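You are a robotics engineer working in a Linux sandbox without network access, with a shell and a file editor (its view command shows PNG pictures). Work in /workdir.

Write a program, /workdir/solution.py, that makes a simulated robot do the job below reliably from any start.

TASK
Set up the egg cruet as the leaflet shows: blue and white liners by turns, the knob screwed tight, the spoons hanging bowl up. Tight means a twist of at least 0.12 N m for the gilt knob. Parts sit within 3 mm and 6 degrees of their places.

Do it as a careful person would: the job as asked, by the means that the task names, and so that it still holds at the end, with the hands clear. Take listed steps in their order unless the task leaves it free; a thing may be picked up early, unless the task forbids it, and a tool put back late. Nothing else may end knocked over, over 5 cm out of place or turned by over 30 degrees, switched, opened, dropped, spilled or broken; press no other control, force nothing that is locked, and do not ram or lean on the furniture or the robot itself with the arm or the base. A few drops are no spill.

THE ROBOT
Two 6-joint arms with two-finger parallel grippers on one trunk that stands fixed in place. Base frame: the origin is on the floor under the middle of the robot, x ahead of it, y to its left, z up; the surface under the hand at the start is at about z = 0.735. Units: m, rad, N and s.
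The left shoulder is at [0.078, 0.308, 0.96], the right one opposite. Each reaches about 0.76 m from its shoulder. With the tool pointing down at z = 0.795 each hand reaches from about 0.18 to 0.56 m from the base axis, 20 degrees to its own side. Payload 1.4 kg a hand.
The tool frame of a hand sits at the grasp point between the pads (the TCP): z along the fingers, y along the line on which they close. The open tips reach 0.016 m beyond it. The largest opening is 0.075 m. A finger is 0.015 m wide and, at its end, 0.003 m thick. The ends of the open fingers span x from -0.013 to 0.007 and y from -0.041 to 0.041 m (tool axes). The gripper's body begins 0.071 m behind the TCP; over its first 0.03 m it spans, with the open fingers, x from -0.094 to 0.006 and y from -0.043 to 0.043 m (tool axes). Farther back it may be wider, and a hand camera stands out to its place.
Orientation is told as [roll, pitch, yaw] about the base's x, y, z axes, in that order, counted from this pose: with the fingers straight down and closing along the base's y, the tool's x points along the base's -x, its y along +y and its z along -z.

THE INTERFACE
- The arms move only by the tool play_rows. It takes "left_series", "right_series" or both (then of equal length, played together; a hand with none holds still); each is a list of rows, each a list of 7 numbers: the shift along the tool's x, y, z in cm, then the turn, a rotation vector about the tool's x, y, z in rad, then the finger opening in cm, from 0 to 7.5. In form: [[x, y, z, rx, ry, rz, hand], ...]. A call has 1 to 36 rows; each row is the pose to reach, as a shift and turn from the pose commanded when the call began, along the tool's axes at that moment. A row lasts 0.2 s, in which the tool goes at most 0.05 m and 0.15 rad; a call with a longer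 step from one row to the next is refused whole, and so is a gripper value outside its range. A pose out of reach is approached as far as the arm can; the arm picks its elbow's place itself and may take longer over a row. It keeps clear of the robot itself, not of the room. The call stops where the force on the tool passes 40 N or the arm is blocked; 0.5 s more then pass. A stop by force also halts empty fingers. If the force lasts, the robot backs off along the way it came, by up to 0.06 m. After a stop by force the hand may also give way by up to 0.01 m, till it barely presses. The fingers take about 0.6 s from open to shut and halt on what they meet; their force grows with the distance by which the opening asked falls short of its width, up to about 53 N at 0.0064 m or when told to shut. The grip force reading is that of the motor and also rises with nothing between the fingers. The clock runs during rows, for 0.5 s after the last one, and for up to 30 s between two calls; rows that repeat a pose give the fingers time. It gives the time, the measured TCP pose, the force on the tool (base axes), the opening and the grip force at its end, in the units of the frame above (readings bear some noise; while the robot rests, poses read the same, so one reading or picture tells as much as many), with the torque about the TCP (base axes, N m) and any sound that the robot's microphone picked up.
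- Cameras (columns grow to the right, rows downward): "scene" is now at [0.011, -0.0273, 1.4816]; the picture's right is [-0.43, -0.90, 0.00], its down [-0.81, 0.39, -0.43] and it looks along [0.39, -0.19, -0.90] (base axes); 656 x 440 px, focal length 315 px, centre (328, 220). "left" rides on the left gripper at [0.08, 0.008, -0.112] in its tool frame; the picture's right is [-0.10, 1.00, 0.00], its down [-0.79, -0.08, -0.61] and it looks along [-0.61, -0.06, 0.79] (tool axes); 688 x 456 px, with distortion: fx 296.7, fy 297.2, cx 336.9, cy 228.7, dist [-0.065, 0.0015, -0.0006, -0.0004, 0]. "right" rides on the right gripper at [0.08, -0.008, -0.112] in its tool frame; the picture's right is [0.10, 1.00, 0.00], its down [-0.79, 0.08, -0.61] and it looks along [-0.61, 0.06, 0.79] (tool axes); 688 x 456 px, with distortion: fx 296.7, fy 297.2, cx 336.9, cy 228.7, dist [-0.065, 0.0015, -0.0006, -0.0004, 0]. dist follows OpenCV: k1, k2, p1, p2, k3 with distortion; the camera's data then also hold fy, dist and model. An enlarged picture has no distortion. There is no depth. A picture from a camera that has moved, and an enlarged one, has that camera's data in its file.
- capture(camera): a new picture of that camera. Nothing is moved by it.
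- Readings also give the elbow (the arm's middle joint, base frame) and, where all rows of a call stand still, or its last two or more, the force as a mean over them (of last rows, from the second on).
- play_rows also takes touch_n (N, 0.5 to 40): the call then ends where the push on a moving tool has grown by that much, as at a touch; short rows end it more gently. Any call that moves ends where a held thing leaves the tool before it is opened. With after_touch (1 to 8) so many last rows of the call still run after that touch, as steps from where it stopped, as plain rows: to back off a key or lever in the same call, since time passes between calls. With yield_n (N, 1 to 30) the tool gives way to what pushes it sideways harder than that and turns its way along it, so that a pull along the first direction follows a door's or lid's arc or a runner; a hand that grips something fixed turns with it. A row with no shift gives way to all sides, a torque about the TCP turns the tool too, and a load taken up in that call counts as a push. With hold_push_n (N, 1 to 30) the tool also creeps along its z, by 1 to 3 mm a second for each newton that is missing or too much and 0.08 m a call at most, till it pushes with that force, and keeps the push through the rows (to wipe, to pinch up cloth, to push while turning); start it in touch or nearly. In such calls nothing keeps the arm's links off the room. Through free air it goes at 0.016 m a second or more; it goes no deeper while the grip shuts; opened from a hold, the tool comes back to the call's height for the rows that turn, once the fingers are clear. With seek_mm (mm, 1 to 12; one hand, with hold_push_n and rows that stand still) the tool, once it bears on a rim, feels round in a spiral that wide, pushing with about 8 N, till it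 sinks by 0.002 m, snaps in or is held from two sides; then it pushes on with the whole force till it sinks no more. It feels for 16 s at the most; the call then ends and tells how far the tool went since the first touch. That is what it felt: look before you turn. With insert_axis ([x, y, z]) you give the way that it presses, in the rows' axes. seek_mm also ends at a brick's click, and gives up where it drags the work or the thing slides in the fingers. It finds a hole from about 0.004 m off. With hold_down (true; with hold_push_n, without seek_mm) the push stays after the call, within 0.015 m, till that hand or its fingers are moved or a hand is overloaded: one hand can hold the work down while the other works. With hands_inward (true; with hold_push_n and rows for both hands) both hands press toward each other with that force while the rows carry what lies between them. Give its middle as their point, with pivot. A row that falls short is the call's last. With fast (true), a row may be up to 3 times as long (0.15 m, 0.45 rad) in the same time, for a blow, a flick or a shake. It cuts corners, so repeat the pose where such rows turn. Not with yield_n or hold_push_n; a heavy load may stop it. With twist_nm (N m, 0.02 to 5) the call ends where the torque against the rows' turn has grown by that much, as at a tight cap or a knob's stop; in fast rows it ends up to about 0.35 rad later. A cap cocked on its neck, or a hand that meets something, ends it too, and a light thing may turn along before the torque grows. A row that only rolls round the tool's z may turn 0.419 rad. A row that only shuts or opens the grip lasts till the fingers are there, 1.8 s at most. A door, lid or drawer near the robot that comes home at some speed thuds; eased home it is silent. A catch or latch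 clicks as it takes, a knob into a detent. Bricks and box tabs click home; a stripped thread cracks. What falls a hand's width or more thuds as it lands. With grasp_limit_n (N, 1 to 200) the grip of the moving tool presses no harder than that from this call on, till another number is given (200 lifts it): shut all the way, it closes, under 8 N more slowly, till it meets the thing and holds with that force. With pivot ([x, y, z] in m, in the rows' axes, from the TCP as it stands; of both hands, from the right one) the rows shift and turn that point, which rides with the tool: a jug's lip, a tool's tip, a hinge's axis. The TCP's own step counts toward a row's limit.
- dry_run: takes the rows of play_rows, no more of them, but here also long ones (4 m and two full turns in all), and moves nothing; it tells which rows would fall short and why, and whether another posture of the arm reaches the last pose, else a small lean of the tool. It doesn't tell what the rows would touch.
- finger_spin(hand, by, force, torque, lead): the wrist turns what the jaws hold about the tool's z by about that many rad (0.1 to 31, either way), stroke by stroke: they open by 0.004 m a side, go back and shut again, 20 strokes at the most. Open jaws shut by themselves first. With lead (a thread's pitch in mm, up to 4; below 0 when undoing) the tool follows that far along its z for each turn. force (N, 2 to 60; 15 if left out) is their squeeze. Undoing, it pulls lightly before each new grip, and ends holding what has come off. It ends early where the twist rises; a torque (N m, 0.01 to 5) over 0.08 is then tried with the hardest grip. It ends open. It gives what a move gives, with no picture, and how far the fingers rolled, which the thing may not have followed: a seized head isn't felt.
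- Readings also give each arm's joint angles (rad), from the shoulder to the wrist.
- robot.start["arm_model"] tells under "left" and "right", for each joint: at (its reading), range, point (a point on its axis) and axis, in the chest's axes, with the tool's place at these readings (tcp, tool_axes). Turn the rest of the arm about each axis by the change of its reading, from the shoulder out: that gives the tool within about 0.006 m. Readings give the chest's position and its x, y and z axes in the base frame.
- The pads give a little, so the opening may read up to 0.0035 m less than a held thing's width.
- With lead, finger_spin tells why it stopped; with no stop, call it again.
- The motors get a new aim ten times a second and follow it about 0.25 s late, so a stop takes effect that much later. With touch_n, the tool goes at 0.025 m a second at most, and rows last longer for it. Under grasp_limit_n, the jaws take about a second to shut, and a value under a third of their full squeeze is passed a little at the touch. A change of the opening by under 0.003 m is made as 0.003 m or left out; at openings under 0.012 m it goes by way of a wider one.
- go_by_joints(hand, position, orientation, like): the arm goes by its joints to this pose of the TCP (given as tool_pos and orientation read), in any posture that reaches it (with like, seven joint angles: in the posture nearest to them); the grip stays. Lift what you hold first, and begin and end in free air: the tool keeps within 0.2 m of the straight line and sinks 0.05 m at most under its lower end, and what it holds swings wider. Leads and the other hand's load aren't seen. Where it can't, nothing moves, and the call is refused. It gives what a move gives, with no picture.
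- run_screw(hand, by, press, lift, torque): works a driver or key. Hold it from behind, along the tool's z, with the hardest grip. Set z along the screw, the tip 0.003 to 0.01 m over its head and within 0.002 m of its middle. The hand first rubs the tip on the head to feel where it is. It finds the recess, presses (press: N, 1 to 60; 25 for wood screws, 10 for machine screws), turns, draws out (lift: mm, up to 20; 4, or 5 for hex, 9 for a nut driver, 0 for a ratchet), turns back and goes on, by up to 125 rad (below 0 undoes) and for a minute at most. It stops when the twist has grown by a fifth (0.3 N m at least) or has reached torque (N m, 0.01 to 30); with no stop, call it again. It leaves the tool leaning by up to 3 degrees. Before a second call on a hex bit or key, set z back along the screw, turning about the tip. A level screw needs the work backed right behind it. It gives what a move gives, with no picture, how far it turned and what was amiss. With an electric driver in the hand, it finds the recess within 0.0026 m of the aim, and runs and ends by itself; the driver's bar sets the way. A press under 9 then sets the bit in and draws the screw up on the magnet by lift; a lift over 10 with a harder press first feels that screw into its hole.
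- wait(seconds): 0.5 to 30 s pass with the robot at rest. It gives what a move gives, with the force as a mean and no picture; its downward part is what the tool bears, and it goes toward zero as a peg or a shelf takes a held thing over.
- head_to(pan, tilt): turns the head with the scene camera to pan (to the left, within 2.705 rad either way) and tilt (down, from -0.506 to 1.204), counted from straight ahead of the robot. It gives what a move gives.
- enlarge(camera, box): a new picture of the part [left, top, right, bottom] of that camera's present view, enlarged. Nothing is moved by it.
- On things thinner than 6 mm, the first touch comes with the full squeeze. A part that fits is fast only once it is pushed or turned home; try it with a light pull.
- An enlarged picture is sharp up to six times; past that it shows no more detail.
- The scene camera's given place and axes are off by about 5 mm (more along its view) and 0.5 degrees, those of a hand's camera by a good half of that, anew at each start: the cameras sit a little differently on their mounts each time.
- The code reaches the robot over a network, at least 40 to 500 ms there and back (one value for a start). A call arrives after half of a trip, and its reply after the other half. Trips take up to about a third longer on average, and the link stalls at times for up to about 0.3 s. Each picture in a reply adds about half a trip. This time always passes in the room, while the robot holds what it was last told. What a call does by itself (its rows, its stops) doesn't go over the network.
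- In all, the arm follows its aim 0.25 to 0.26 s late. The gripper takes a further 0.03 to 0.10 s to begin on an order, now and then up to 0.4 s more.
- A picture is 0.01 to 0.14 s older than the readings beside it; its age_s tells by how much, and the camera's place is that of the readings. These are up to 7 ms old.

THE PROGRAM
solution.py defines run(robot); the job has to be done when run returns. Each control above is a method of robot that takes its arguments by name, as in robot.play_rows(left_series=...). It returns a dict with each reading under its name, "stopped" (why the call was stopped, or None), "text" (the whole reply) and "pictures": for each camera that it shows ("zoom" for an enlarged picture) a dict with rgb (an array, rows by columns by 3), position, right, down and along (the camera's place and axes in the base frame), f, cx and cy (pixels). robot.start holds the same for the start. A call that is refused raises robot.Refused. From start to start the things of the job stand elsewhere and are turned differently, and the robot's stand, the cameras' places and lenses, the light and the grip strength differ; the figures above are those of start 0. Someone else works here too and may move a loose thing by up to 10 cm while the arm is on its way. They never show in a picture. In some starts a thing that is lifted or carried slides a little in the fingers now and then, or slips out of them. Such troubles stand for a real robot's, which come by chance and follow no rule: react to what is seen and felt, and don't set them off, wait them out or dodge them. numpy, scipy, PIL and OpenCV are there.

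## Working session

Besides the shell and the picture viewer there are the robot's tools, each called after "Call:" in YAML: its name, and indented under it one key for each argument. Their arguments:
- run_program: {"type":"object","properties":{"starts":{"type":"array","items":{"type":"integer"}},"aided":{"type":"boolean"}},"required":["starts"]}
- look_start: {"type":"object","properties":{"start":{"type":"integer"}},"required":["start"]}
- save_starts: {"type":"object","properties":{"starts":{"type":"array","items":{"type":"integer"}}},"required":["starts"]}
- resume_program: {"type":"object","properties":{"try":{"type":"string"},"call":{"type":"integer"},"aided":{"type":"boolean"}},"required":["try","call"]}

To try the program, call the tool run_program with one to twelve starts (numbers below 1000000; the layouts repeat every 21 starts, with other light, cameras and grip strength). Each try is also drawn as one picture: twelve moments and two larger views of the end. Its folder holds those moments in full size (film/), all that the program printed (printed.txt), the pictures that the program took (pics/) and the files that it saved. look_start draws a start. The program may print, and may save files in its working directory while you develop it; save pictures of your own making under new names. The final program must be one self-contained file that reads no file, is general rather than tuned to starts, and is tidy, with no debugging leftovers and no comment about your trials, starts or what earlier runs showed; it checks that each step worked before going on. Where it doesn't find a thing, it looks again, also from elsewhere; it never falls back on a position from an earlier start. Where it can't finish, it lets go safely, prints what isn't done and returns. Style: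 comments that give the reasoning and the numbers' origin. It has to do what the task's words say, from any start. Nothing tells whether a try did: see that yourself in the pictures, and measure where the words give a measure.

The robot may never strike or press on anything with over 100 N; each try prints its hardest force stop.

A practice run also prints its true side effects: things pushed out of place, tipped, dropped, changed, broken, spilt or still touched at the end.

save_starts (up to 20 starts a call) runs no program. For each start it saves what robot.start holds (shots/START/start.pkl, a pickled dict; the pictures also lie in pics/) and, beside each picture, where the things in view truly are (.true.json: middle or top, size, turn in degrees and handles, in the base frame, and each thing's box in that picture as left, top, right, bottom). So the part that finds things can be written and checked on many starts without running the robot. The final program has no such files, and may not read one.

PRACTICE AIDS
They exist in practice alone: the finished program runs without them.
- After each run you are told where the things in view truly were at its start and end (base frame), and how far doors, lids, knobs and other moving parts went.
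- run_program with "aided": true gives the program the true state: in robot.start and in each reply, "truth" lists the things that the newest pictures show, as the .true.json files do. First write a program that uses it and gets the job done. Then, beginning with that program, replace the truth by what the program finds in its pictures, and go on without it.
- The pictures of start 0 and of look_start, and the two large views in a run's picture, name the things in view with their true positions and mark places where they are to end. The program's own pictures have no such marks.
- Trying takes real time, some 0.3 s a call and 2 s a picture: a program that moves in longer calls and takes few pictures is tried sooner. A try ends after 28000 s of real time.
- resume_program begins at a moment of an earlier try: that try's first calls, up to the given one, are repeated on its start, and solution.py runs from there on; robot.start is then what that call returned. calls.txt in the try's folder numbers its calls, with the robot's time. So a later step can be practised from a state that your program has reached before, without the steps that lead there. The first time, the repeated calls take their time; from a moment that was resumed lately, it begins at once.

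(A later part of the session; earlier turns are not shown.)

```bash
cd /workdir; cat src/d_survey.py
```

```text
# ---------------------------------------------------------------- what stands where

class Thing:
    """host: the stand or the rack, if the thing is on it and moves with it; seat: its seat there."""

    def __init__(self, shape, T, host=None, seat=None):
        self.shape, self.pose, self.host, self.seat = shape, T, host, seat
        self.score = 0.0  # how well it matched in the first survey that it was checked in

    @property
    def middle(self):
        return carry(self.pose, self.shape.middle)


def solids(things, *without):
    return [piece for thing in things if thing not in without
            for piece in thing.shape.at(thing.pose)]


def resting(shape, tilt, heading):
    """The shape on the level z = 0 with its middle over the origin, its top tipped to heading."""
    R = turn(heading * UP) @ turn([0, tilt, 0])
    cloud = shape.cloud @ R.T
    return pose(-np.r_[cloud[:, :2].mean(0), cloud[:, 2].min()], R)


@cache
def ways_to_rest(shape, fallen):
    """Poses to search for: upright or leaning (one side of the foot on the 8 mm step of the mat),
    or else fallen over."""
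    headings = np.arange(16) * np.pi / 8
    if shape is RING:
        return [resting(shape, np.pi * fallen, yaw) for yaw in np.arange(6) * 10 * DEG]
    if shape is SPOON:
        return [resting(shape, np.pi / 2, a) for a in np.arange(48) * np.pi / 24 if fallen]
    lying = [resting(shape, np.pi / 2, a) for a in headings]
    if shape is KNOB:  # it hardly stands by itself; it lies on its head, or on head and stem
        lying += [resting(shape, 73 * DEG, a) for a in headings]
        return [] if fallen else [resting(shape, 0, 0)] + lying
    if fallen:
        return lying + [resting(shape, np.pi, 0)]
    return [resting(shape, 0, 0)] + [resting(shape, 16 * DEG, a) for a in headings[::4]]


def has_colour(view, shape, T):
    """Edges alone cannot tell the two kinds of liner apart, nor a thing from a stray pattern."""
    r, g, b, gilt = view.colours(view.pixels(carry(T, shape.cloud[::7]))[None])[0].T
    blue = np.median((b - (r + g) / 2) / (r + g + b + 45))
    if shape in (KNOB, SPOON):  # of a spoon only the bowl is gilt
        return np.percentile(gilt, 60 if shape is KNOB else 80) > 0.07
    return blue > 0.13 if shape is BLUE_LINER else blue < 0.1


def likely_places(view, shape, fallen, count, middle, half, others):
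    """Up to `count` places within `half` of `middle` where the shape may be, best first. The area is
    cut into fields, since a thing shows other edges when it is seen from another side."""
    stride, half = 4 * MM, np.divide(half, [2, 4])
    shifts = lattice(stride, *(half + stride), 0)
    places, scores = [], []
    for field, T in product(half * list(product((-1, 1), (-3, -1, 1, 3))), ways_to_rest(shape, fallen)):
        T = shifted(T, middle + np.r_[field, 0])
        row = view.scan(shape, T, shifts, stride)
        for k in peaks_of(shifts, row, 6, 0.02):
            if has_colour(view, shape, shifted(T, shifts[k])):
                places.append(carry(T, shape.middle) + shifts[k])
                scores.append(row[k])
    if not places:
        return []
    places, scores = np.array(places), np.array(scores)
    scores[view.covered(places, others)] *= 0.5  # what a known thing covers is likely that thing
    return [np.r_[places[k][:2], middle[2]] for k in peaks_of(places, scores, count, 0.02)]


def locate_resting(view, shape, fallen, place, others, window=(0.008, 0.008, 0), tries=4):
    """How a part rests near a place; the score is 0 if its colour is wrong or if it would be mostly
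    hidden. An upright knob has much the outline of a lying one, so either gets a search of its own."""
    ways = [shifted(T, place) for T in ways_to_rest(shape, fallen)]
    lean = 0.05 if shape is KNOB else 0.15  # an outline without rims tells too little of it
    spread = doubt([0.01, 0.01, 0.004], [lean, lean, 0.15])  # 4 mm: on the mat or beside it
    match = max((locate_part(view, shape, group, window, spread, others, tries)
                 for group in ([ways[:1], ways[1:]] if shape is KNOB else [ways])),
                key=lambda option: option.score)
    in_sight = view.covered(carry(match.pose, shape.cloud[::20]), others).mean() < 0.5
    return match._replace(score=match.score * in_sight * has_colour(view, shape, match.pose))


def locate_on_post(view, T, others):
    """The knob's head, which is on the post's axis, but the lower the farther it is screwed in."""
    return locate(view, KNOB_HEAD, [T], (0, 0, 0.008), doubt([0.5 * MM, 0.5 * MM, 6 * MM], 0.015), others)


def locate_seated(view, shape, T, others):
    """Where a part is that should sit at T. One picture tells little of its distance, so the seat is
    believed unless another pose matches clearly better."""
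    if shape is KNOB:
        shape, margin, firm = KNOB_HEAD, 0.25, locate_on_post(view, T, others)
    else:
        give = doubt([0.5 * MM, 0.5 * MM, 0.7 * MM], [0.02, 0.02, 0.1], lever=-mouth(shape))
        margin, firm = 0.12, fit([(view, others)], shape, T, 2 * MM, T, give)
    leans = [nudged(T, np.r_[0, 0, 0, polar(12 * DEG, k * 60 * DEG)]) for k in range(6)]
    askew = locate(view, shape, leans + [T], (0.008, 0.008, 0.012), doubt(3 * MM, 0.1), others)
    return askew if askew.score > firm.score + margin else firm


def mouth(shape):
    """The point of a part that bears on its seat: a spoon's collar, or else the foot."""
    return 72 * MM * UP * (shape is SPOON)


def sits_on(shape, seat, T):
    """Is a part at T on a seat that would have it at `seat`? One that has caught on something is 6 mm
    or more too high, or leans by 8 degrees or more; the limits lie between that and the pictures'
    own error. The knob sinks by 6 mm more as it is screwed in."""
    off = carry(inv(seat) @ T, mouth(shape)) - mouth(shape)
    lowest = -10 * MM if shape is KNOB else -3.5 * MM
    return flat(off) < 3.5 * MM and lowest < off[2] < 3.5 * MM and tilt_of(inv(seat) @ T) < 7 * DEG


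TABLE_HALF = np.array([0.3, 0.5])  # the kit's spread round the stand, and 10 cm for what is moved
SURE = 0.5  # the least score of a true match where the place is unknown
LIKELY = 0.35  # and where the thing is expected


def least_score(shape):
    """The knob's outline is soft, but its colour is proof too."""
    return LIKELY if shape is KNOB else SURE


class Scene:
    """What the head's camera sees while both arms are out of its way. The world's frame is the
    base frame, set right by the few mm and tenths of a degree that make the stand level."""

    def __init__(self, robot):
        self.robot, self.correction = robot, np.eye(4)
        self.things = [Thing(DECK, np.eye(4))]
        self.stand = self.rack = self.lens = None
        self.play = 0.0  # how far the ring is turned on its post, where it has a few degrees of play
        self.in_hand, self.last_seat = [], None  # the shapes being held; the seat last aimed at
        self.middle = np.array([0.42, 0, 0.735 - TABLE + MAT])  # of the mat, once the stand is found

    def face(self, pan):
        self.robot.head_to(pan=pan, tilt=1.05)  # from the deck's edge to beyond the arms' reach
        self.lens = self.robot.capture(camera="scene")["pictures"]["scene"]
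        return self.view(self.lens)

    def view(self, picture):
        return View(picture, camera_of(picture) @ self.correction)

    def enlarged(self, points):
        seen = carry(inv(camera_of(self.lens) @ self.correction), points)
        return enlargement(self.robot, "scene", self.lens, seen[:, :2] / seen[:, 2:])

    def close_view(self, points):
        return self.view(self.enlarged(points))

    def table_view(self):
        corners = self.middle + np.array(box((-0.25, 0.35), (-0.2, 0.2), (0,)))
        return self.view(mosaic([self.enlarged(corners + [0, y, 0]) for y in (-0.31, 0, 0.31)]))

    def find_fixtures(self):
        """The stand, the leaflet and the rack with its spoons."""
        for pan in (0.0, 0.35, -0.35):
            view = self.face(pan)
            guesses = pose(self.middle - MAT * UP) @ spun(np.arange(-30, 30, 6) * DEG)
            loose = doubt(0.02, [0.02, 0.02, 0.1])
            rough = locate(view, STAND, guesses, (0.2, 0.36, 0), loose, tries=5).pose
            stand = locate(self.close_view(around(rough, 0.12)), STAND,
                           rough @ spun(np.arange(-30, 30, 4) * DEG), (0.012, 0.012, 0), loose)
            if stand.score > 0.7:
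                break
        else:
            raise Trouble("the stand is nowhere to be seen")
        level = pose(stand.pose[:3, 3], turn(wrap(yaw_of(stand.pose), 60 * DEG) * UP))
        askew = pose(stand.pose[:3, 3], turn(yaw_of(stand.pose) * UP)) @ inv(stand.pose)
        self.correction = inv(view.camera) @ askew @ view.camera
        self.stand, self.middle = Thing(STAND, level), level[:3, 3] + MAT * UP
        leaflet = locate(self.view(self.lens), LEAFLET,
                         pose(level[:3, 3] + [0.35, 0, TABLE]) @ spun(np.arange(-24, 25, 3) * DEG),
                         (0.12, 0.3, 0), doubt([0.02, 0.02, 0.003], [0.01, 0.05, 0.1]))
        self.things += [self.stand] + [Thing(LEAFLET, leaflet.pose)] * (leaflet.score > SURE)
        rack = locate(self.table_view(), FULL_RACK,
                      pose(self.middle + [0.08, 0, 0]) @ spun(np.arange(-15, 16, 2.5) * DEG),
                      (0.16, 0.36, 0), doubt([0.02, 0.02, 0.001], [0.003, 0.003, 0.1]), tries=5)
        if rack.score < SURE:
            raise Trouble("the rack with the spoons is nowhere to be seen")
        self.rack = Thing(RACK, rack.pose)
        self.things += [self.rack] + [Thing(SPOON, rack.pose @ slot, self.rack) for slot in SLOT_PLACES]

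    # ------------------------------------------------------------ the state of the job

    def loose(self, *shapes):
        return [thing for thing in self.things if thing.shape in shapes and not thing.seat]

    def seated(self, shape):
        return [thing for thing in self.things if thing.shape is shape and thing.seat]

    def open_seats(self, seats):
        return [seat for seat in seats if not any(thing.seat is seat for thing in self.things)]

    def missing(self):
        return KIT - Counter(thing.shape for thing in self.things) - Counter(self.in_hand)

    def pose_on(self, seat):
        return self.stand.pose @ spun(self.play * (seat.shape in (RING, SPOON)))[0] @ seat.place

    def turn_ring(self, T):
        """Notes the turn of a ring that is seen at T; the spoons go with it."""
        play = wrap(yaw_of(inv(self.stand.pose) @ T), 60 * DEG)
        motion, self.play = self.stand.pose @ spun(play - self.play)[0] @ inv(self.stand.pose), play
        for thing in self.seated(RING) + self.seated(SPOON):
            thing.pose = motion @ thing.pose

    def whole(self, host):
        """The host and what is on it as one shape, and the solids of all else."""
        own = [thing for thing in self.things if host in (thing, thing.host)]
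        pieces = [(solid, inv(host.pose) @ T) for solid, T in solids(own)]
        return Shape(host.shape.name, pieces), solids(self.things, *own)

    def enter(self, seat, T):
        """Notes a part that is seen at T, on or by its seat. Tells whether it sits."""
        thing = Thing(seat.shape, T)
        if sits_on(seat.shape, self.pose_on(seat), T):
            if seat.shape is RING:
                self.turn_ring(T)
            thing = Thing(seat.shape, aligned(self.pose_on(seat), T), self.stand, seat)
            if seat.shape is KNOB:
                thing.pose[2, 3] = T[2, 3]
        self.things.append(thing)
        return thing.seat is seat

    # ------------------------------------------------------------ looking over the table

    def survey(self):
        """Checks that each thing is still where it was, and searches for the parts that aren't."""
        table, cruet = self.table_view(), self.close_view(around(self.stand.pose, 0.12))
        self.track(self.rack, table, table)
        if self.track(self.stand, cruet, table):
            cruet = self.close_view(around(self.stand.pose, 0.12))

        def score(thing):
            return fit([(table, solids(self.things, thing))], thing.shape, thing.pose, 1.0 * MM,
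                       thing.pose, doubt(1.5 * MM, 0.03)).score

        for thing in self.loose(*KIT):
            if thing.score and score(thing) < 0.7 * thing.score:
                self.things.remove(thing)
        self.search_seat(cruet)
        self.search(table, self.close_view, self.middle + [0.05, 0, -3 * MM], TABLE_HALF)
        self.search(cruet, self.close_view, self.stand.pose[:3, 3], (0.1, 0.1))
        for thing in self.loose(*KIT):
            thing.score = thing.score or score(thing)

    def track(self, host, view, table):
        """Follows the stand or the rack if it has been pushed. Tells whether it went far."""
        shape, others = self.whole(host)
        level = doubt([0.01, 0.01, 0.3 * MM], [0.002, 0.002, 0.1])
        match = locate(view, shape, host.pose @ spun(np.arange(-9, 10, 3) * DEG), (0.006, 0.006, 0),
                       level, others)
        if match.score < SURE:
            match = max(match, locate(table, shape, host.pose @ spun(np.arange(-27, 28, 3) * DEG),
                                      (0.12, 0.12, 0), level, tries=5), key=lambda m: m.score)
        if match.score < LIKELY:
            return False
        way = flat(match.pose[:3, 3] - host.pose[:3, 3])
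        if way > 1.5 * MM or abs(yaw_of(inv(host.pose) @ match.pose)) > 1.5 * DEG:
            motion = match.pose @ inv(host.pose)
            for thing in self.things:
                if host in (thing, thing.host):
                    thing.pose = motion @ thing.pose
        return way > 0.02

    def search(self, view, closer, middle, half, others=()):
        """Searches round `middle` for the missing parts, upright or else fallen. `closer` takes a
        closer look at each likely place. The best matches that don't overlap are kept."""
        close_views = []
        for fallen in (False, True):
            found, hiding = [], solids(self.things) + list(others)
            for shape, count in self.missing().items():
                for place in likely_places(view, shape, fallen, count + 3, middle, half, hiding):
                    rough = locate_resting(view, shape, fallen, place, hiding, tries=2)
                    if rough.score < SURE - 0.2 or not self.is_free(Thing(shape, rough.pose)):
                        continue
                    near = [v for at, v in close_views if flat(at - place) < 0.02]
                    if not near:
                        near = [closer(around(pose(place), 0.07))]
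                        close_views.append((place, near[0]))
                    match = locate_resting(near[0], shape, fallen, place, hiding)
                    if match.score > least_score(shape):
                        found.append((match.score, Thing(shape, match.pose)))
            for _, thing in sorted(found, key=lambda pair: -pair[0]):
                if thing.shape in self.missing() and self.is_free(thing):
                    self.things.append(thing)

    def search_seat(self, view):
        """A part that was lost at its seat may be on it after all, or be caught askew there."""
        seat = self.last_seat
        if seat and seat.shape in self.missing() and self.open_seats([seat]):
            match = locate_seated(view, seat.shape, self.pose_on(seat), solids(self.things))
            if match.score > least_score(seat.shape) and has_colour(view, seat.shape, match.pose):
                self.enter(seat, match.pose)

    def is_free(self, thing):
        """Two things can't be in one place: is the middle of this one clear of the others? A part
        may lie on the stand's plate, though."""
        clouds = [carry(other.pose, other.shape.cloud[::9]) for other in self.things]
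        points = np.vstack([cloud[cloud[:, 2] > other.pose[2, 3] + 3 * MM] if other is self.stand else cloud
                            for other, cloud in zip(self.things, clouds)])
        return np.linalg.norm(points - thing.middle, axis=1).min() > 0.016

    def free_spots(self, count):
        """Places on the mat (0.28 x 0.72 m round the stand) that are far from all things."""
        spots = self.middle + lattice(0.02, 0.101, 0.321, 0)
        taken = np.vstack([carry(thing.pose, thing.shape.cloud[::9]) for thing in self.things])
        room = cKDTree(taken[:, :2]).query(spots[:, :2])[0]
        return spots[peaks_of(spots, np.minimum(room, 0.08) - 0.02 * flat(spots - self.middle),
                              count, 0.09)]


def around(T, radius):
    """Points that frame a picture of what stands at T."""
    return T[:3, 3] + polar(radius, np.arange(12) * 30 * DEG, 0.02)
```

```bash
cd /workdir; cat src/e_arm.py src/f_plan.py
```

```text
# ---------------------------------------------------------------- keeping clear

class Terrain:
    """The heights of all things over a grid. Each counts as solid down to the table, so that
    whatever is clear of it at one height is clear all the way up."""

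    CELL, LAYERS = 2 * MM, 14
    CORNER, SIZE = np.array([-0.2, -0.9]), (650, 900)

    def __init__(self, things, floor):
        self.floor = floor
        heights = np.zeros(self.SIZE, np.float32)
        for thing in things:
            points = carry(thing.pose, thing.shape.cloud)
            np.maximum.at(heights.ravel(), self.cells(points), np.float32(points[:, 2]))
        layers = []
        for k in range(self.LAYERS):  # crosses and squares by turns widen it evenly all round
            form = cv2.MORPH_CROSS if k % 2 else cv2.MORPH_RECT
            heights = cv2.dilate(heights, cv2.getStructuringElement(form, (3, 3))) + self.CELL
            layers.append(heights.ravel())
        self.layers = np.stack(layers, 1)

    def cells(self, points):
        index = ((points[..., :2] - self.CORNER) / self.CELL).astype(int)
        return np.ravel_multi_index((index[..., 0], index[..., 1]), self.SIZE, mode="clip")

    def depth(self, points):
        """How far the points have to rise to be clear of all things."""
        return max(0.0, float(np.max(self.layers[self.cells(points), 0] - points[:, 2])))

    def room(self, poses, cloud):
        """For each pose of the cloud, its least distance from the things (up to 28 mm) and from the
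        floor. What lies at or beyond the TCP is meant to come near the floor."""
        points = cloud @ poses[:, :3, :3].transpose(0, 2, 1) + poses[:, None, :3, 3]
        free = (points[..., 2:] > self.layers[self.cells(points)]).all(1).sum(1) * self.CELL
        above = points[..., 2] - self.floor + np.where(cloud[:, 2] > -0.012, 0.012, 0)
        return np.minimum(free, above.min(1))


@cache
def hand_cloud(millimetres):
    """Points on the hand, closer together on the fingers, which pass nearest to things."""
    coarse, fine = (hand_shape(millimetres).surface(spacing) for spacing in (0.016, 0.006))
    return np.vstack([coarse, fine[fine[:, 2] > -0.035]])


def crowding(room):
    """The cost of passing this near to a thing: the hand's place is sure to a few mm only."""
    return np.exp(-room / (5 * MM))


# ---------------------------------------------------------------- one arm with its hand and camera

class Arm:
    """Moves one hand in the world's frame. The joints' readings are off by constant angles, and the
    camera sits a little askew; both are worked out from sightings of known points."""

    # Expected errors: six joints, the arm's footing (shift and tilt), the camera (shift and turn).
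    ERRORS = np.r_[[0.04] * 6, [8 * MM] * 3, [0.005] * 3, [3 * MM] * 3, [0.005] * 3]
    TRAIL = np.array([2.8, 5.5, 2.0, 2.4, 3.3, 3.0]) * 1e-3  # rad: how far friction leaves each joint behind

    def __init__(self, robot, side):
        self.robot, self.side, start = robot, side, robot.start
        self.model = self.chain = Chain(start, side)
        self.lens, self.way = start["pictures"][side], 1 if side == "left" else -1
        self.load, self.load_width = None, 0.0  # the thing in the fingers, posed in the tool frame
        self.read(start)
        self.aim, self.lead, self.opening = self.q, 0.0, min(self.width, 0.075)
        self.told_mount = self.mount = inv(self.model.forward(self.q)[0]) @ camera_of(self.lens)
        self.errors, self.sightings, self.seen_tcp = np.zeros(len(self.ERRORS)), [], None

    def read(self, reply):
        axes = Rotation.from_euler("xyz", reply[self.side + "_orientation"]).as_matrix()
        self.q = self.model.inverse(pose(reply[self.side + "_tool_pos"], axes @ FINGERS_DOWN))[0][0]
        self.width, self.reply = reply[self.side + "_grip_width"], reply

    @property
    def tool(self):
        return self.chain.forward(self.q)[0]

    @property
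    def aimed(self):
        return self.chain.forward(self.aim)[0]

    @property
    def solids(self):
        """What of the hand can hide things from its camera: the fingers."""
        return hand_shape(round(self.width / MM)).at(self.tool)[len(PALM):]

    # ------------------------------------------------------------ seeing and calibrating

    def look(self, points, margin=0.01):
        """An enlargement of the hand camera's picture round the points."""
        seen = carry(inv(self.tool @ self.mount), points)
        slopes, spare = seen[:, :2] / seen[:, 2:], margin / seen[:, 2:]
        slopes = np.clip(np.vstack([slopes - spare, slopes + spare]), -1.2, 1.2)
        slopes *= 1 + self.lens["dist"][0] * np.sum(slopes ** 2, 1, keepdims=True)
        picture = enlargement(self.robot, self.side, self.lens, slopes)
        self.q = self.model.inverse(camera_of(picture) @ inv(self.told_mount))[0][0]
        return View(picture, self.tool @ self.mount)

    def with_errors(self, errors):
        centre = pose(self.model.points[0])
        footing = centre @ nudged(np.eye(4), errors[6:12]) @ inv(centre)
        return Chain(self.robot.start, self.side, errors[:6], footing), nudged(self.told_mount, errors[12:])

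    def calibrate(self, seen=(), true=(), spread=1.0 * MM):
        """Learns that the points which the camera now places at `seen` really lie at `true`."""
        for a, b in zip(seen, true):
            self.sightings.append((self.q, carry(inv(self.tool @ self.mount), a), b, spread))
        q, seen, true, spread = map(np.array, zip(*self.sightings))

        def misses(scaled):
            chain, mount = self.with_errors(scaled * self.ERRORS)
            cameras = chain.forward(q) @ mount
            miss = (cameras[:, :3, :3] @ seen[..., None])[..., 0] + cameras[:, :3, 3] - true
            tcp = [] if self.seen_tcp is None else carry(mount, self.seen_tcp) / (0.1 * MM)
            return np.r_[(miss / spread[:, None]).ravel(), tcp, scaled]

        self.errors = self.ERRORS * least_squares(misses, self.errors / self.ERRORS, loss="soft_l1",
                                                  f_scale=2, max_nfev=30).x
        self.chain, self.mount = self.with_errors(self.errors)

    # ------------------------------------------------------------ moving

    def play(self, postures, step, **options):
        """Plays a path of postures in rows of at most `step` (m), gently at both ends. Each joint is
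        led by as much as it trails through friction. Gives the reason of a stop."""
        postures = np.vstack([self.aim, postures])
        path = self.model.forward(postures)
        moves = np.array([difference(b, a) for a, b in zip(path, path[1:])])
        lengths = np.r_[0, np.cumsum(np.maximum(np.linalg.norm(moves[:, :3], axis=1) / step,
                                                np.linalg.norm(moves[:, 3:], axis=1) / 0.11) + 1e-9)]
        count = int(np.ceil(lengths[-1]))
        marks = np.r_[0.35, np.arange(1, count), count - 0.35, count] * lengths[-1] / count
        rows = np.transpose([np.interp(marks, lengths, joint) for joint in postures.T])
        for part in np.array_split(rows, -(-len(rows) // 36)):
            aim, lead, series = self.aim, self.lead, []
            origin = inv(self.model.forward(aim + lead)[0])  # rows count from the pose last commanded
            for q in part:
                kept = np.exp(-np.abs(q - aim) / 0.003)
                aim, lead = q, kept * lead + (1 - kept) * self.TRAIL * np.sign(q - aim)
                T = origin @ self.model.forward(aim + lead)[0]
                series.append([float(v) for v in (*T[:3, 3] * 100, *rotvec(T[:3, :3]), self.opening * 100)])
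            self.read(self.robot.play_rows(**{self.side + "_series": series}, **options))
            self.aim, self.lead = (self.q, 0.0) if self.reply["stopped"] else (aim, lead)
            if self.load and self.width < 0.4 * self.load_width:
                name, self.load = self.load.shape.name, None
                raise Trouble(f"the {name} has slipped out of the fingers")
            if self.reply["stopped"]:
                break
        return self.reply["stopped"]

    def line(self, start, goal):
        """Postures along the straight way from one pose to another, as far as they are in reach."""
        change = difference(goal, start)
        count = int(max(np.linalg.norm(change[:3]) / 0.01, np.linalg.norm(change[3:]) / 0.08)) + 1
        return self.chain.inverse([nudged(start, change * (k + 1) / count) for k in range(count)])[0]

    def glide(self, goal, step=0.012, **options):
        return self.play(self.line(self.aimed, goal), step, **options)

    def sink(self, goal, step=0.008, **options):
        """A short move that makes up for the miss that the hand has now, as from a load's weight."""
        return self.glide(nudged(goal, difference(self.aimed, self.tool)), step, **options)

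    def jaws(self, opening, **options):
        self.opening = float(np.clip(opening, 0, 0.075))
        row = [0.0] * 6 + [self.opening * 100]
        self.read(self.robot.play_rows(**{self.side + "_series": [row]}, **options))

    def lower(self, goal):
        """Sinks to the goal or till something bears; gives the height that is left. The arm is soft
        (1 N per mm or less), so missing by a cm presses gently. Its friction may feel like a touch,
        so one stop does not count."""
        if self.sink(goal, 0.004, touch_n=18):
            self.sink(goal, 0.004, touch_n=18)
        return self.tool[2, 3] - goal[2, 3]

    def rise(self, height, step=0.008):
        """Goes straight up, and makes up for it if a load drags the hand down."""
        goal = shifted(self.tool, height * UP)
        self.glide(goal, step)
        if self.tool[2, 3] < goal[2, 3] - 5 * MM:
            self.sink(goal, step)

    def swing(self, axis, grip, angles, **options):
        """Turns the hand, which has the pose `grip` in the frame `axis`, about that frame's z."""
        offset = difference(self.aimed, self.tool)
        path = [nudged(T, offset) for T in axis @ spun(angles) @ grip]
        return self.play(self.chain.inverse(path)[0], 0.01, **options)

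    def travel(self, goal, terrain):
        """Goes up, across by the joints, and down to the goal, as high as the things in between
        call for."""
        cloud = hand_cloud(round(max(self.width, self.opening) / MM))
        if self.load:
            cloud = np.vstack([cloud, carry(self.load.pose, self.load.shape.cloud[::15])])

        def column(T, rise):  # near the end of reach it bends, and may then come near to things
            postures = self.line(T, shifted(T, rise * UP))
            poses = self.chain.forward(postures)
            bent = flat(poses[:, :3, 3] - T[:3, 3]) > 3 * MM
            return rise, postures, terrain.room(poses, cloud)[bent].min(initial=1)

        ups, downs = ([column(T, rise) for rise in (0.0, 0.025, 0.055, 0.09, 0.13, 0.18)]
                      for T in (self.aimed, goal))
        lowest, path = np.inf, None
        for (rise, up, up_room), (fall, down, down_room) in product(ups, downs[1:]):
            cost = 3 * (rise + fall)
            if cost < lowest:
                across = np.linspace(up[-1], down[-1], 30)
                rooms = terrain.room(self.chain.forward(across), cloud)
                least = min(rooms.min(), up_room, down_room)
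                cost += 5 * crowding(rooms).mean() + 5 * crowding(least)
                if cost < lowest and least > 0:
                    lowest, path = cost, np.vstack([up, across, down[::-1], self.chain.inverse(goal)[0]])
        if path is None:
            raise Trouble(f"the {self.side} hand has no clear way")
        stop = self.play(path, 0.03)
        if stop:
            raise Trouble(f"the {self.side} hand was stopped on its way ({stop})")


def enlargement(robot, camera, lens, slopes):
    """The camera's picture enlarged round the given directions, but not past its sharpness."""
    size = np.array(lens["rgb"].shape[1::-1])
    pixels = np.clip(slopes * lens["f"] + [lens["cx"], lens["cy"]], 0, size)
    half = size / 2 * np.clip(np.max(np.ptp(pixels, axis=0) / size), 1 / 6, 1)
    middle = np.clip((pixels.min(0) + pixels.max(0)) / 2, half, size - half)
    corners = [int(round(v)) for v in (*(middle - half), *(middle + half))]
    return robot.enlarge(camera=camera, box=corners)["pictures"]["zoom"]


# ---------------------------------------------------------------- choosing hand and grip

PAD = np.array([-1, 0, 10]) * MM  # the middle of the pads' last 12 mm, in the tool frame
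TIP_CORNERS = np.array([[-5, 0, 16], [7, 0, 16]]) * MM
WRIST = np.array([-44, 0, -220]) * MM
KNOB_WIDTH = 27 * MM  # across its head
JAW_PLAY = 14 * MM  # the jaws come down this much wider than the thing
HOVER = 35 * MM  # from this high over a grip the camera sees the whole thing, and no finger is near it

# A grip closes across the thing's axis. It is pitched against that axis and turned about it.
PITCHES = np.arange(-180, 180, 5) * DEG
TURNS = spun(np.arange(24) * 15 * DEG)

# What each of the TURNS costs, with one row for each way in which the thing can sit in the jaws.
ROUND = np.zeros((1, 24))
SIXFOLD = np.where(np.arange(24) % 4 == np.arange(4)[:, None], 0, np.inf)
# A spoon's bowl is held by its edges (rows 0 and 2) or, more firmly, by its faces. Those turn into
# line with the pads from 30 degrees off. The leaflet shows all hollows facing outward.
OFF_LINE = np.abs(wrap(np.arange(24) - 6 * np.arange(4)[:, None], 24))
SPOON_TAKING = np.where(OFF_LINE <= [[0], [2], [0], [2]],
                        0.03 * OFF_LINE ** 2 + [[0.3], [0], [0.3], [0]], np.inf)
SPOON_SETTING = np.where(OFF_LINE == 0, 0, 0.7 + 0.03 * OFF_LINE)

# widths: between the pads, for each row; height: of PAD on the axis; lowest: the tips stay above it;
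# squeeze: in N
Handling = namedtuple("Handling", "widths height lowest squeeze taking setting")
LINER_HANDLING = Handling([41.2 * MM], 30 * MM, 23 * MM, 20, ROUND, ROUND)
HANDLING = {
    CUP: Handling([45.2 * MM], 36 * MM, 0.0, 25, ROUND, ROUND),
    BLUE_LINER: LINER_HANDLING,
    WHITE_LINER: LINER_HANDLING,
    RING: Handling([28 * MM] * 4, 13 * MM, 8 * MM, 40, SIXFOLD, SIXFOLD),
    KNOB: Handling([41.2 * MM], 27 * MM, 0.0, 30, ROUND, ROUND),
    SPOON: Handling([22 * MM, 4.5 * MM] * 2, 95 * MM, 0.0, 25, SPOON_TAKING, SPOON_SETTING),
}

# The pitches (degrees) between which the camera sees a part's foot meet its seat: below them the
# fingers hide it, above them the view is too flat, or the tip of a spoon is out of the picture.
SEEN_FROM = {SPOON: (-17, 52)}

# Where a part is or is to go: its pose, how far it rises to come clear, and the seat if it is one.
Place = namedtuple("Place", "pose entry seat")
# grip: the tool's pose in the thing's frame; end_cost: the part of the cost that falls on the place
Plan = namedtuple("Plan", "cost end_cost arm thing grip place")


def grip_at(shape, pitch):
    """The tool's pose on an upright thing, closing along its y and pitched about that line."""
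    handling, R = HANDLING[shape], leaning(0, pitch)
    below = -((TIP_CORNERS - PAD) @ R[2]).min()
    return pose(max(handling.height, handling.lowest + below) * UP - R @ PAD, R)


@cache
def all_grips(shape):
    """By pitch and turn. After the pitches come two grips on the ends, for a thing that lies
    crosswise so far out that the fingers have to point at it."""
    grips = [grip_at(shape, pitch) for pitch in PITCHES]
    for way in (1, -1) if shape is not SPOON else ():
        R = leaning(0, np.pi / 2) @ turn(way * np.pi / 2 * UP)
        grips.append(pose(shape.cloud[:, 2].max() / 2 * UP - R @ PAD, R))
    return TURNS[None] @ np.array(grips)[:, None]


def pose_costs(arm, width, tools, entry, terrain, margin=3 * MM):
    """How good each tool pose is to come down to from above `entry`: inf if it can't be done. Far
    from things and from the end of reach is good, and so are level jaws and a straight wrist."""
    costs = np.full(tools.shape[:-2], np.inf)
    fine = (np.abs(tools[..., 2, 1]) < 0.3) & (tools[..., 2, 2] < -0.35)
    if fine.any():
        raised = tools[fine]
        raised[:, 2, 3] += max(entry + 0.015, HOVER)
        (q, low), (_, high) = arm.chain.inverse(tools[fine]), arm.chain.inverse(raised)
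        reserve = np.minimum(low, high)
        costs[fine] = (np.exp(-np.maximum(reserve, 0) / (8 * MM)) + 3 * raised[:, 2, 1] ** 2
                       + 0.6 * (1 + raised[:, 2, 2]) + 0.02 * q[:, 5] ** 2
                       + 0.05 * (q[:, 4] - np.pi / 2) ** 2 + np.where(reserve > margin, 0, np.inf))
    fine = np.isfinite(costs)
    if fine.any():
        room = terrain.room(tools[fine], hand_cloud(round((width + JAW_PLAY) / MM)))
        costs[fine] += np.where(room > max(margin, 0), 3 * crowding(room), np.inf)
    return costs


def grip_costs(arms, shape, place, terrain):
    """The cost of each grip on a thing at this place, by arm, pitch, row and turn."""
    tools, widths = place.pose @ all_grips(shape), HANDLING[shape].widths
    costs = {width: [pose_costs(arm, width, tools, place.entry, terrain) for arm in arms]
             for width in set(widths)}
    costs = np.stack([costs[width] for width in widths], 2)
    if place.seat:
        grips = all_grips(shape)[:, 0]
        pitches = np.arctan2(grips[:, 0, 2], -grips[:, 2, 2])
        extreme = np.max(pitches[:, None] / (SEEN_FROM.get(shape, (-42, 67)) * np.array(DEG)), 1)
        costs += np.where(extreme < 1, 0.7 * extreme ** 4, np.inf)[:, None, None]
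    return costs


def move_costs(shape, starts, ends):
    """For each pair of places, given by their grip costs, the cost of the best grip for both."""
    starts, ends = ((np.array(costs) + extra).min(-1).reshape(len(costs), -1) for costs, extra
                    in ((starts, HANDLING[shape].taking), (ends, HANDLING[shape].setting)))
    return (starts[:, None] + ends).min(2)


def best_plan(arms, thing, start, end, place):
    handling = HANDLING[thing.shape]
    end = (end + handling.setting).min(-1)
    costs = start + handling.taking + end[..., None]
    arm, pitch, row, turn_ = np.unravel_index(np.argmin(costs), costs.shape)
    return Plan(costs.min(), end[arm, pitch, row], arms[arm], thing,
                all_grips(thing.shape)[pitch, turn_], place)


class Planner:
    """Finds the next move. Each move takes one part and sets it down, in one grip."""

    DETOUR = 2.0  # what a second move costs: as much as passing 2 mm from a thing

    def __init__(self, scene, arms):
        self.scene, self.arms, self.random = scene, arms, np.random.default_rng(0)

    def terrain(self, *without):
        return Terrain([thing for thing in self.scene.things if thing not in without],
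                       self.scene.middle[2])

    def terrain_for(self, arm):
        """All things, and the other hand."""
        hands = [Thing(hand_shape(60), other.tool) for other in self.arms if other is not arm]
        return Terrain(self.scene.things + hands, self.scene.middle[2])

    def terrain_at(self, T):
        """All but a part at T and what it is in or on, which the fingers are meant to come close to."""
        return self.terrain(*[thing for thing in self.scene.things
                              if flat(thing.pose[:3, 3] - T[:3, 3]) < 0.012])

    def place_of(self, thing):
        return Place(thing.pose, self.terrain(thing).depth(carry(thing.pose, thing.shape.cloud)), None)

    def places(self, seats):
        return [Place(self.scene.pose_on(seat), seat.entry, seat) for seat in seats]

    def spare_places(self, shape, tilt=np.pi / 2):
        """Ways to put the part down on the mat. The knob is too top-heavy to be stood up there."""
        upright = [] if shape in (KNOB, SPOON) else [resting(shape, 0, 0)]
        lying = [] if shape is RING else [resting(shape, tilt, k * np.pi / 4) for k in range(8)]
        return [Place(shifted(T, spot), 0.0, None)
                for spot in self.scene.free_spots(5) for T in upright + lying]

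    def costs_at(self, shape, place):
        return grip_costs(self.arms, shape, place, self.terrain_at(place.pose))

    def next_move(self, seats, whim):
        """Pairs the loose parts with the seats and picks a pair. `whim` is how much
        chance may weigh in, so that a move that has failed is not tried the same way for ever."""
        shapes, plans, stuck = dict.fromkeys(seat.shape for seat in seats), [], []
        loose = self.scene.loose(*shapes)  # one that has fallen onto the stand is in the way: it goes first
        loose = [thing for thing in loose if flat(thing.middle - self.scene.middle) < 0.11] or loose
        for shape in shapes:
            things = [thing for thing in loose if thing.shape is shape]
            if not things:
                continue
            goals = self.places([seat for seat in seats if seat.shape is shape])
            starts = [self.costs_at(shape, self.place_of(thing)) for thing in things]
            for start in starts:
                start += whim * sum(self.random.random(size) for size in np.diag(start.shape).clip(1))
            ends = [self.costs_at(shape, goal) for goal in goals]
            costs = move_costs(shape, starts, ends)
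            ways = [[flat(thing.middle - goal.pose[:3, 3]) ** 2 for goal in goals] for thing in things]
            for i, j in zip(*linear_sum_assignment(np.minimum(costs, 20) + ways)):
                plans.append(best_plan(self.arms, things[i], starts[i], ends[j], goals[j]))
                stuck.append((things[i], starts[i], ends))
        if not plans:
            raise NotFound(f"no {seats[0].shape.name} is to be seen")
        easy = [plan for plan in plans if plan.cost < 2 * self.DETOUR + 2 * whim]
        if easy:  # as the work goes on, parts get easier to take and seats harder to get at
            return min(easy, key=lambda plan: plan.cost - 2 * plan.end_cost)
        best = min(plans + [self.detour(*case) for case in stuck], key=lambda plan: plan.cost)
        if not np.isfinite(best.cost):
            raise Trouble(f"no hand can bring the {best.thing.shape.name} to its place")
        return best

    def detour(self, thing, start, ends):
        """The first move of the best way by up to three stops on the mat, where the part can be
        taken anew: from another side or by the other hand."""
        shape, places, terrain = thing.shape, self.spare_places(thing.shape), self.terrain(thing)
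        stops = [grip_costs(self.arms, shape, place, terrain) for place in places]
        between, rest = move_costs(shape, stops, stops), move_costs(shape, stops, ends).min(1)
        for _ in range(2):
            rest = np.minimum(rest, (between + rest).min(1) + self.DETOUR)
        costs = move_costs(shape, [start], stops)[0] + rest + self.DETOUR
        k = np.argmin(costs)
        return best_plan(self.arms, thing, start, stops[k], places[k])._replace(cost=costs[k])

    def stroke(self, knob):
        """The arm, the grip to begin with and the angle for turning the knob as far as may be in one
        go. A pitch of 10 degrees or so keeps the arm nearly still, and the camera off the cups."""
        costs = self.costs_at(KNOB, Place(knob.pose, 0.0, knob.seat))[:, :len(PITCHES), 0]
        costs += ((PITCHES - 12 * DEG) / (20 * DEG))[:, None] ** 2
        for count in range(11, 2, -1):
            sums = sum(np.roll(costs, k, -1) for k in range(count))  # over so many turns, clockwise
            if np.isfinite(sums).any():
                arm, pitch, first = np.unravel_index(np.argmin(sums), sums.shape)
                return self.arms[arm], all_grips(KNOB)[pitch, first], (count - 1) * 15 * DEG
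        raise Trouble("no hand can turn the knob")
```

```bash
cd /workdir; head -230 src/g_job.py
```

```text
# ---------------------------------------------------------------- the job

def parking_pose(arm):
    """Beside its own shoulder, where the arm hides nothing of the table from the head."""
    return pose([0.12, 0.53 * arm.way, 0.97], leaning(1.3 * arm.way, 0.1))


class Job:
    PATIENCE = 8  # troubles in a row after which the job is given up

    def __init__(self, robot):
        self.robot, self.scene = robot, Scene(robot)
        self.arms = [Arm(robot, side) for side in ("left", "right")]
        self.planner = Planner(self.scene, self.arms)
        self.troubles, self.tight = 0, False

    # ------------------------------------------------------------ seeing from the hand
    # The hand's place is sure to a few mm only. So each picture is also searched for the stand or the
    # rack. That gives `drift`, which takes poses from the scene to where this hand sees them.

    def hiding(self, arm, drift, *without):
        return arm.solids + [(solid, drift @ T) for solid, T in solids(self.scene.things, *without)]

    def sight_host(self, arm, view, host, window, others=()):
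        """The drift of the stand or the rack, with all that is on it."""
        shape, rest = self.scene.whole(host)
        tilt = min(0.07, 4 * window)
        guesses = host.pose @ spun(np.arange(-int(tilt / 0.03), int(tilt / 0.03) + 1) * 0.03)
        match = locate(view, shape, guesses, (window, window, 0.6 * window), doubt(window / 2, tilt),
                       rest + arm.solids + list(others))
        if match.score < LIKELY:
            raise Trouble(f"the {arm.side} hand can't make out the {host.shape.name}")
        return match.pose @ inv(host.pose)

    def sight_loose(self, arm, thing):
        """Where a part seems to be from the hand that hovers over it. The head has placed it to a
        cm. A spoon is too thin to tell its distance, so its tip is placed by the rack."""
        shape = thing.shape
        view = arm.look(carry(thing.pose, shape.cloud[::20]), 0.05 if thing.host else 0.025)
        drift, window, spread = np.eye(4), (0.018, 0.018, 0.012), doubt(0.008, 0.04)
        if thing.host:
            drift = self.sight_host(arm, view, thing.host, 0.015)
            window, spread = [3 * MM] * 3, doubt(1 * MM, [0.03, 0.03, 0.15])
        others = self.hiding(arm, drift, thing)
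        match = locate_part(view, shape, [drift @ thing.pose], window, spread, others)
        if shape is KNOB:  # the head may have mistaken how it rests
            other = locate_resting(view, shape, False, np.r_[thing.middle[:2], self.scene.middle[2]],
                                   others, window)
            match = other if other.score > max(match.score + 0.08, SURE) else match
            if match is other and tilt_of(inv(other.pose) @ thing.pose) > 25 * DEG:
                thing.pose, thing.score = other.pose, 0.0
                raise Trouble("the knob does not lie as it seemed to")
        if match.score < LIKELY:
            self.scene.things.remove(thing)
            raise Trouble(f"the {shape.name} is not where it was")
        return match.pose

    def sight_load(self, arm, own, side=None):
        """How the part sits in the fingers, by the hand's own sight and perhaps one from the side. The
        pads keep it centred, but it may slide along them or swing about their middle; a wide search
        has to match clearly better to be believed."""
        shape, T = arm.load.shape, arm.tool @ arm.load.pose
        axes, pad = arm.tool[:3, :3], carry(arm.tool, PAD)
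        tight = doubt([1.5 * MM, 0.7 * MM, 1.5 * MM], [0.02, 0.05, 0.03], axes, T[:3, 3] - pad)
        loose = doubt([4 * MM, 1 * MM, 4 * MM], [0.03, 0.1, 0.05], axes, T[:3, 3] - pad)
        firm = fit([own], shape, T, 2 * MM, T, tight)
        swings = [swung(T, pad, a * DEG * axes[:, 1]) for a in range(-24, 25, 2 if shape is SPOON else 4)]
        slid = locate_part(own[0], shape, swings, [8 * MM] * 3, loose, own[1])
        match = slid if slid.score > firm.score + 0.08 else firm
        if side:
            match = fit_across(own, side, shape, match.pose, loose)
        if match.score < 0.25:
            raise Trouble(f"the {shape.name} can't be made out in the fingers")
        arm.load.pose = inv(arm.tool) @ match.pose

    def look_at_stand(self, arm, shape, T, others=()):
        """A picture of a part at T and of the stand round about it, and the stand's drift."""
        marks = carry(self.scene.stand.pose, polar(0.09, np.arange(12) * 30 * DEG))
        view = arm.look(np.vstack([marks[flat(marks - T[:3, 3]) < 0.11], carry(T, shape.cloud[::20])]), 0.015)
        return view, self.sight_host(arm, view, self.scene.stand, 0.008, shape.at(T) + list(others))

    def sight_ring(self, arm, drift, others):
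        """The seated ring has a mm or so and some degrees of play. Gives its pose as the hand sees it."""
        ring = self.scene.seated(RING)[0]
        seen = drift @ ring.pose
        match = locate_part(arm.look(carry(seen, RING.cloud[::20]), 0.005), RING, [seen], [2 * MM] * 3,
                            doubt(1 * MM, [0.01, 0.01, 0.1]), self.hiding(arm, drift, ring) + others)
        if match.score < LIKELY:
            raise Trouble(f"the {arm.side} hand can't make out the ring")
        return match.pose

    def sight_seat(self, arm, helper, goal):
        """Looks at the held part and its seat together, and gives `goal` as this hand sees it. The
        helper's picture is tied to this hand's by the ring, or else by the stand."""
        shape, T, side = arm.load.shape, arm.tool @ arm.load.pose, None
        view, drift = self.look_at_stand(arm, shape, T)
        by_ring = shape in (KNOB, SPOON)
        mark = self.sight_ring(arm, drift, shape.at(T)) if by_ring else drift
        if helper:
            seen = self.look_at_stand(helper, shape, T, arm.solids)[1]
            if by_ring:
                seen = self.sight_ring(helper, seen, shape.at(T) + arm.solids)
            closer = helper.look(carry(seen @ inv(mark) @ T, shape.cloud[::20]), 0.01)
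            closer.camera = mark @ inv(seen) @ closer.camera
            side = closer, self.hiding(arm, drift) + helper.solids
        self.sight_load(arm, (view, self.hiding(arm, drift)), side)
        goal = drift @ goal
        if shape is SPOON:
            self.scene.turn_ring(inv(drift) @ mark)
            holes = carry(mark, [place[:3, 3] + 5 * MM * UP for place in HOLE_PLACES])
            return shifted(goal, min(holes - carry(goal, mouth(shape)), key=flat))
        return goal

    # ------------------------------------------------------------ finding the hand by the stand

    def viewpoints(self, arm, middle, slants, distances):
        """Tool poses, clear of all things, from which the camera sees `middle` at these slants from
        the upright, between or beyond the fingertips."""
        poses = []
        for heading, pitch, slant, far in product(np.arange(24) * 15 * DEG, range(0, 51, 10), slants, distances):
            if 8 < slant - pitch < 38:
                R = leaning(heading, pitch * DEG)
                eye = middle + far * polar(-np.sin(slant * DEG), heading, np.cos(slant * DEG))
                poses.append(pose(eye - R @ arm.mount[:3, 3], R))
        poses = np.array(poses)
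        q, reserve = arm.chain.inverse(poses)
        poses = poses[(reserve > 0.01) & (np.abs(q[:, 5]) < 2) & (poses[:, 2, 3] > self.scene.middle[2] + 0.09)]
        return poses[self.planner.terrain_for(arm).room(poses, hand_cloud(75)) > 0.027]

    def varied_viewpoints(self, arm, middle, count):
        """Postures as unlike as may be, and the highest first: the hand's place may still be unsure."""
        poses = self.viewpoints(arm, middle, (35, 45, 55), (0.27, 0.31, 0.35))
        q = arm.chain.inverse(poses)[0] * [1, 1, 1, 1, 1, 0.4]
        chosen = list(np.argsort(poses[:, 2, 3])[-1:])
        while len(chosen) < min(count, len(poses)):
            chosen.append(np.argmax(np.linalg.norm(q[:, None] - q[chosen], axis=2).min(1)))
        return poses[chosen]

    def call_helper(self, arm):
        """Brings the other hand, on its own side of this one, to where its camera sees the held part
        across this hand's line of sight. Gives that arm, or None if there is no such place."""
        helper, T = self.arms[arm is self.arms[0]], arm.tool @ arm.load.pose
        middle = carry(T, 0.5 * arm.load.shape.middle)
        poses = self.viewpoints(helper, middle, (50, 60, 70), (0.28, 0.33, 0.39, 0.46))
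        wrists = (poses @ pose(WRIST))[:, :3, 3] - carry(arm.tool, WRIST)
        sights = (poses @ helper.mount)[:, :3, 3] - middle
        across = np.abs(unit(sights) @ arm.tool[:3, 1])
        merit = across / np.linalg.norm(sights, axis=1) ** 0.5
        merit *= (across > 0.35) & (wrists[:, 1] * helper.way > 0.15)
        if not merit.any():
            return None
        helper.opening = 0.075
        helper.travel(poses[np.argmax(merit)], self.planner.terrain_for(helper))
        return helper

    def calibrate(self, arm):
        """Looks at the stand from several sides. The same pictures show the fingertips, which tell
        where the camera sits on the hand."""
        stand, views = self.scene.stand, []
        marks = carry(stand.pose, polar(0.078, np.arange(3) * 120 * DEG, 0.02))
        for goal in self.varied_viewpoints(arm, stand.pose[:3, 3] + 0.02 * UP, 4):
            arm.travel(goal, self.planner.terrain())
            tips = carry(arm.tool, box((-0.02, 0.01), (-0.045, 0.045), (0.016,)))
            window = 0.02 if views else 0.04
            views.append(arm.look(np.vstack([around(stand.pose, 0.105), tips]), window))
            arm.calibrate(carry(self.sight_host(arm, views[-1], stand, window), marks), marks)
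        if not views:
            raise Trouble(f"the {arm.side} hand can't get a view of the stand")
        for view in views:
            view.camera = arm.mount
        lines, shifts = finger_lines(arm.width), lattice(1.5 * MM, 9 * MM, 9 * MM, 10 * MM)
        scores = sum(view.scan(lines, np.eye(4), shifts, 1.5 * MM) for view in views)
        fingers = fit([(view, []) for view in views], lines, pose(shifts[np.argmax(scores)]),
                      2 * MM, np.eye(4), doubt(4 * MM, 0.002))
        arm.seen_tcp = carry(inv(arm.mount), fingers.pose[:3, 3])
        arm.calibrate()

    def look_round(self):
        """Searches with the hands' cameras, from several sides, for what the head does not find."""
        missing = self.scene.missing()
        for arm in self.arms:
            arm.opening = 0.075
            for middle in self.scene.middle + [[0.08, 0.27 * arm.way, 0], [0.05, 0, 0]]:
                for goal in self.varied_viewpoints(arm, middle, 3):
                    arm.travel(goal, self.planner.terrain())
                    view = arm.look(around(pose(middle), 0.2))
                    self.scene.search(view, arm.look, middle, (0.2, 0.2), arm.solids)
                    self.scene.search(view, arm.look, self.scene.stand.pose[:3, 3], (0.1, 0.1), arm.solids)
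                    if self.scene.missing() != missing:
                        return
            self.park(arm)

    # ------------------------------------------------------------ taking and setting down

    def take(self, plan):
        """Hovers, looks, comes down, grips and lifts the part clear."""
        arm, thing, shape, handling = plan.arm, plan.thing, plan.thing.shape, HANDLING[plan.thing.shape]
        depth = self.planner.place_of(thing).entry
        arm.opening = max(handling.widths) + JAW_PLAY
        arm.travel(shifted(thing.pose @ plan.grip, HOVER * UP), self.planner.terrain())
        seen = self.sight_loose(arm, thing)
        grasp = aligned(seen, thing.pose) @ plan.grip
        arm.sink(shifted(grasp, 0.5 * HOVER * UP))
        if arm.lower(grasp) > 6 * MM:
            raise Trouble(f"the fingers met something on their way down to the {shape.name}")
        arm.jaws(0, grasp_limit_n=handling.squeeze)
        self.scene.things.remove(thing)
        if not any(0.5 * width < arm.width < width + 4 * MM for width in handling.widths):
            raise Trouble(f"the {shape.name} is not between the fingers")
        held = inv(arm.tool) @ seen
        if shape is SPOON and arm.width < 7 * MM:  # the bowl has turned into line with the pads
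            held = held @ spun(wrap(np.arctan2(held[1, 1], held[1, 0]), np.pi))[0]
        held[1, 3] -= carry(held @ plan.grip, PAD)[1]  # the jaws have centred it
        arm.load, arm.load_width = Thing(shape, held), arm.width
        arm.rise(depth + 0.02, 0.005)

    def best_goal(self, arm, places):
        """The place and the part's pose there that suit the hand best as it now holds the part."""
        options = []
        for place in places:
            goals = place.pose @ TURNS
            costs = HANDLING[arm.load.shape].setting[0] + pose_costs(
                arm, arm.width, goals @ inv(arm.load.pose), place.entry, self.planner.terrain_at(place.pose), 0)
            options += [(cost, place, goal) for cost, goal in zip(costs, goals) if np.isfinite(cost)]
        return min(options, key=lambda option: option[0])[1:] if options else (None, None)

    def line_up(self, arm, helper, place, goal, aside):
        """Brings the part to 4 mm over the seat's mouth, by two looks at both of them; `aside` shifts
```

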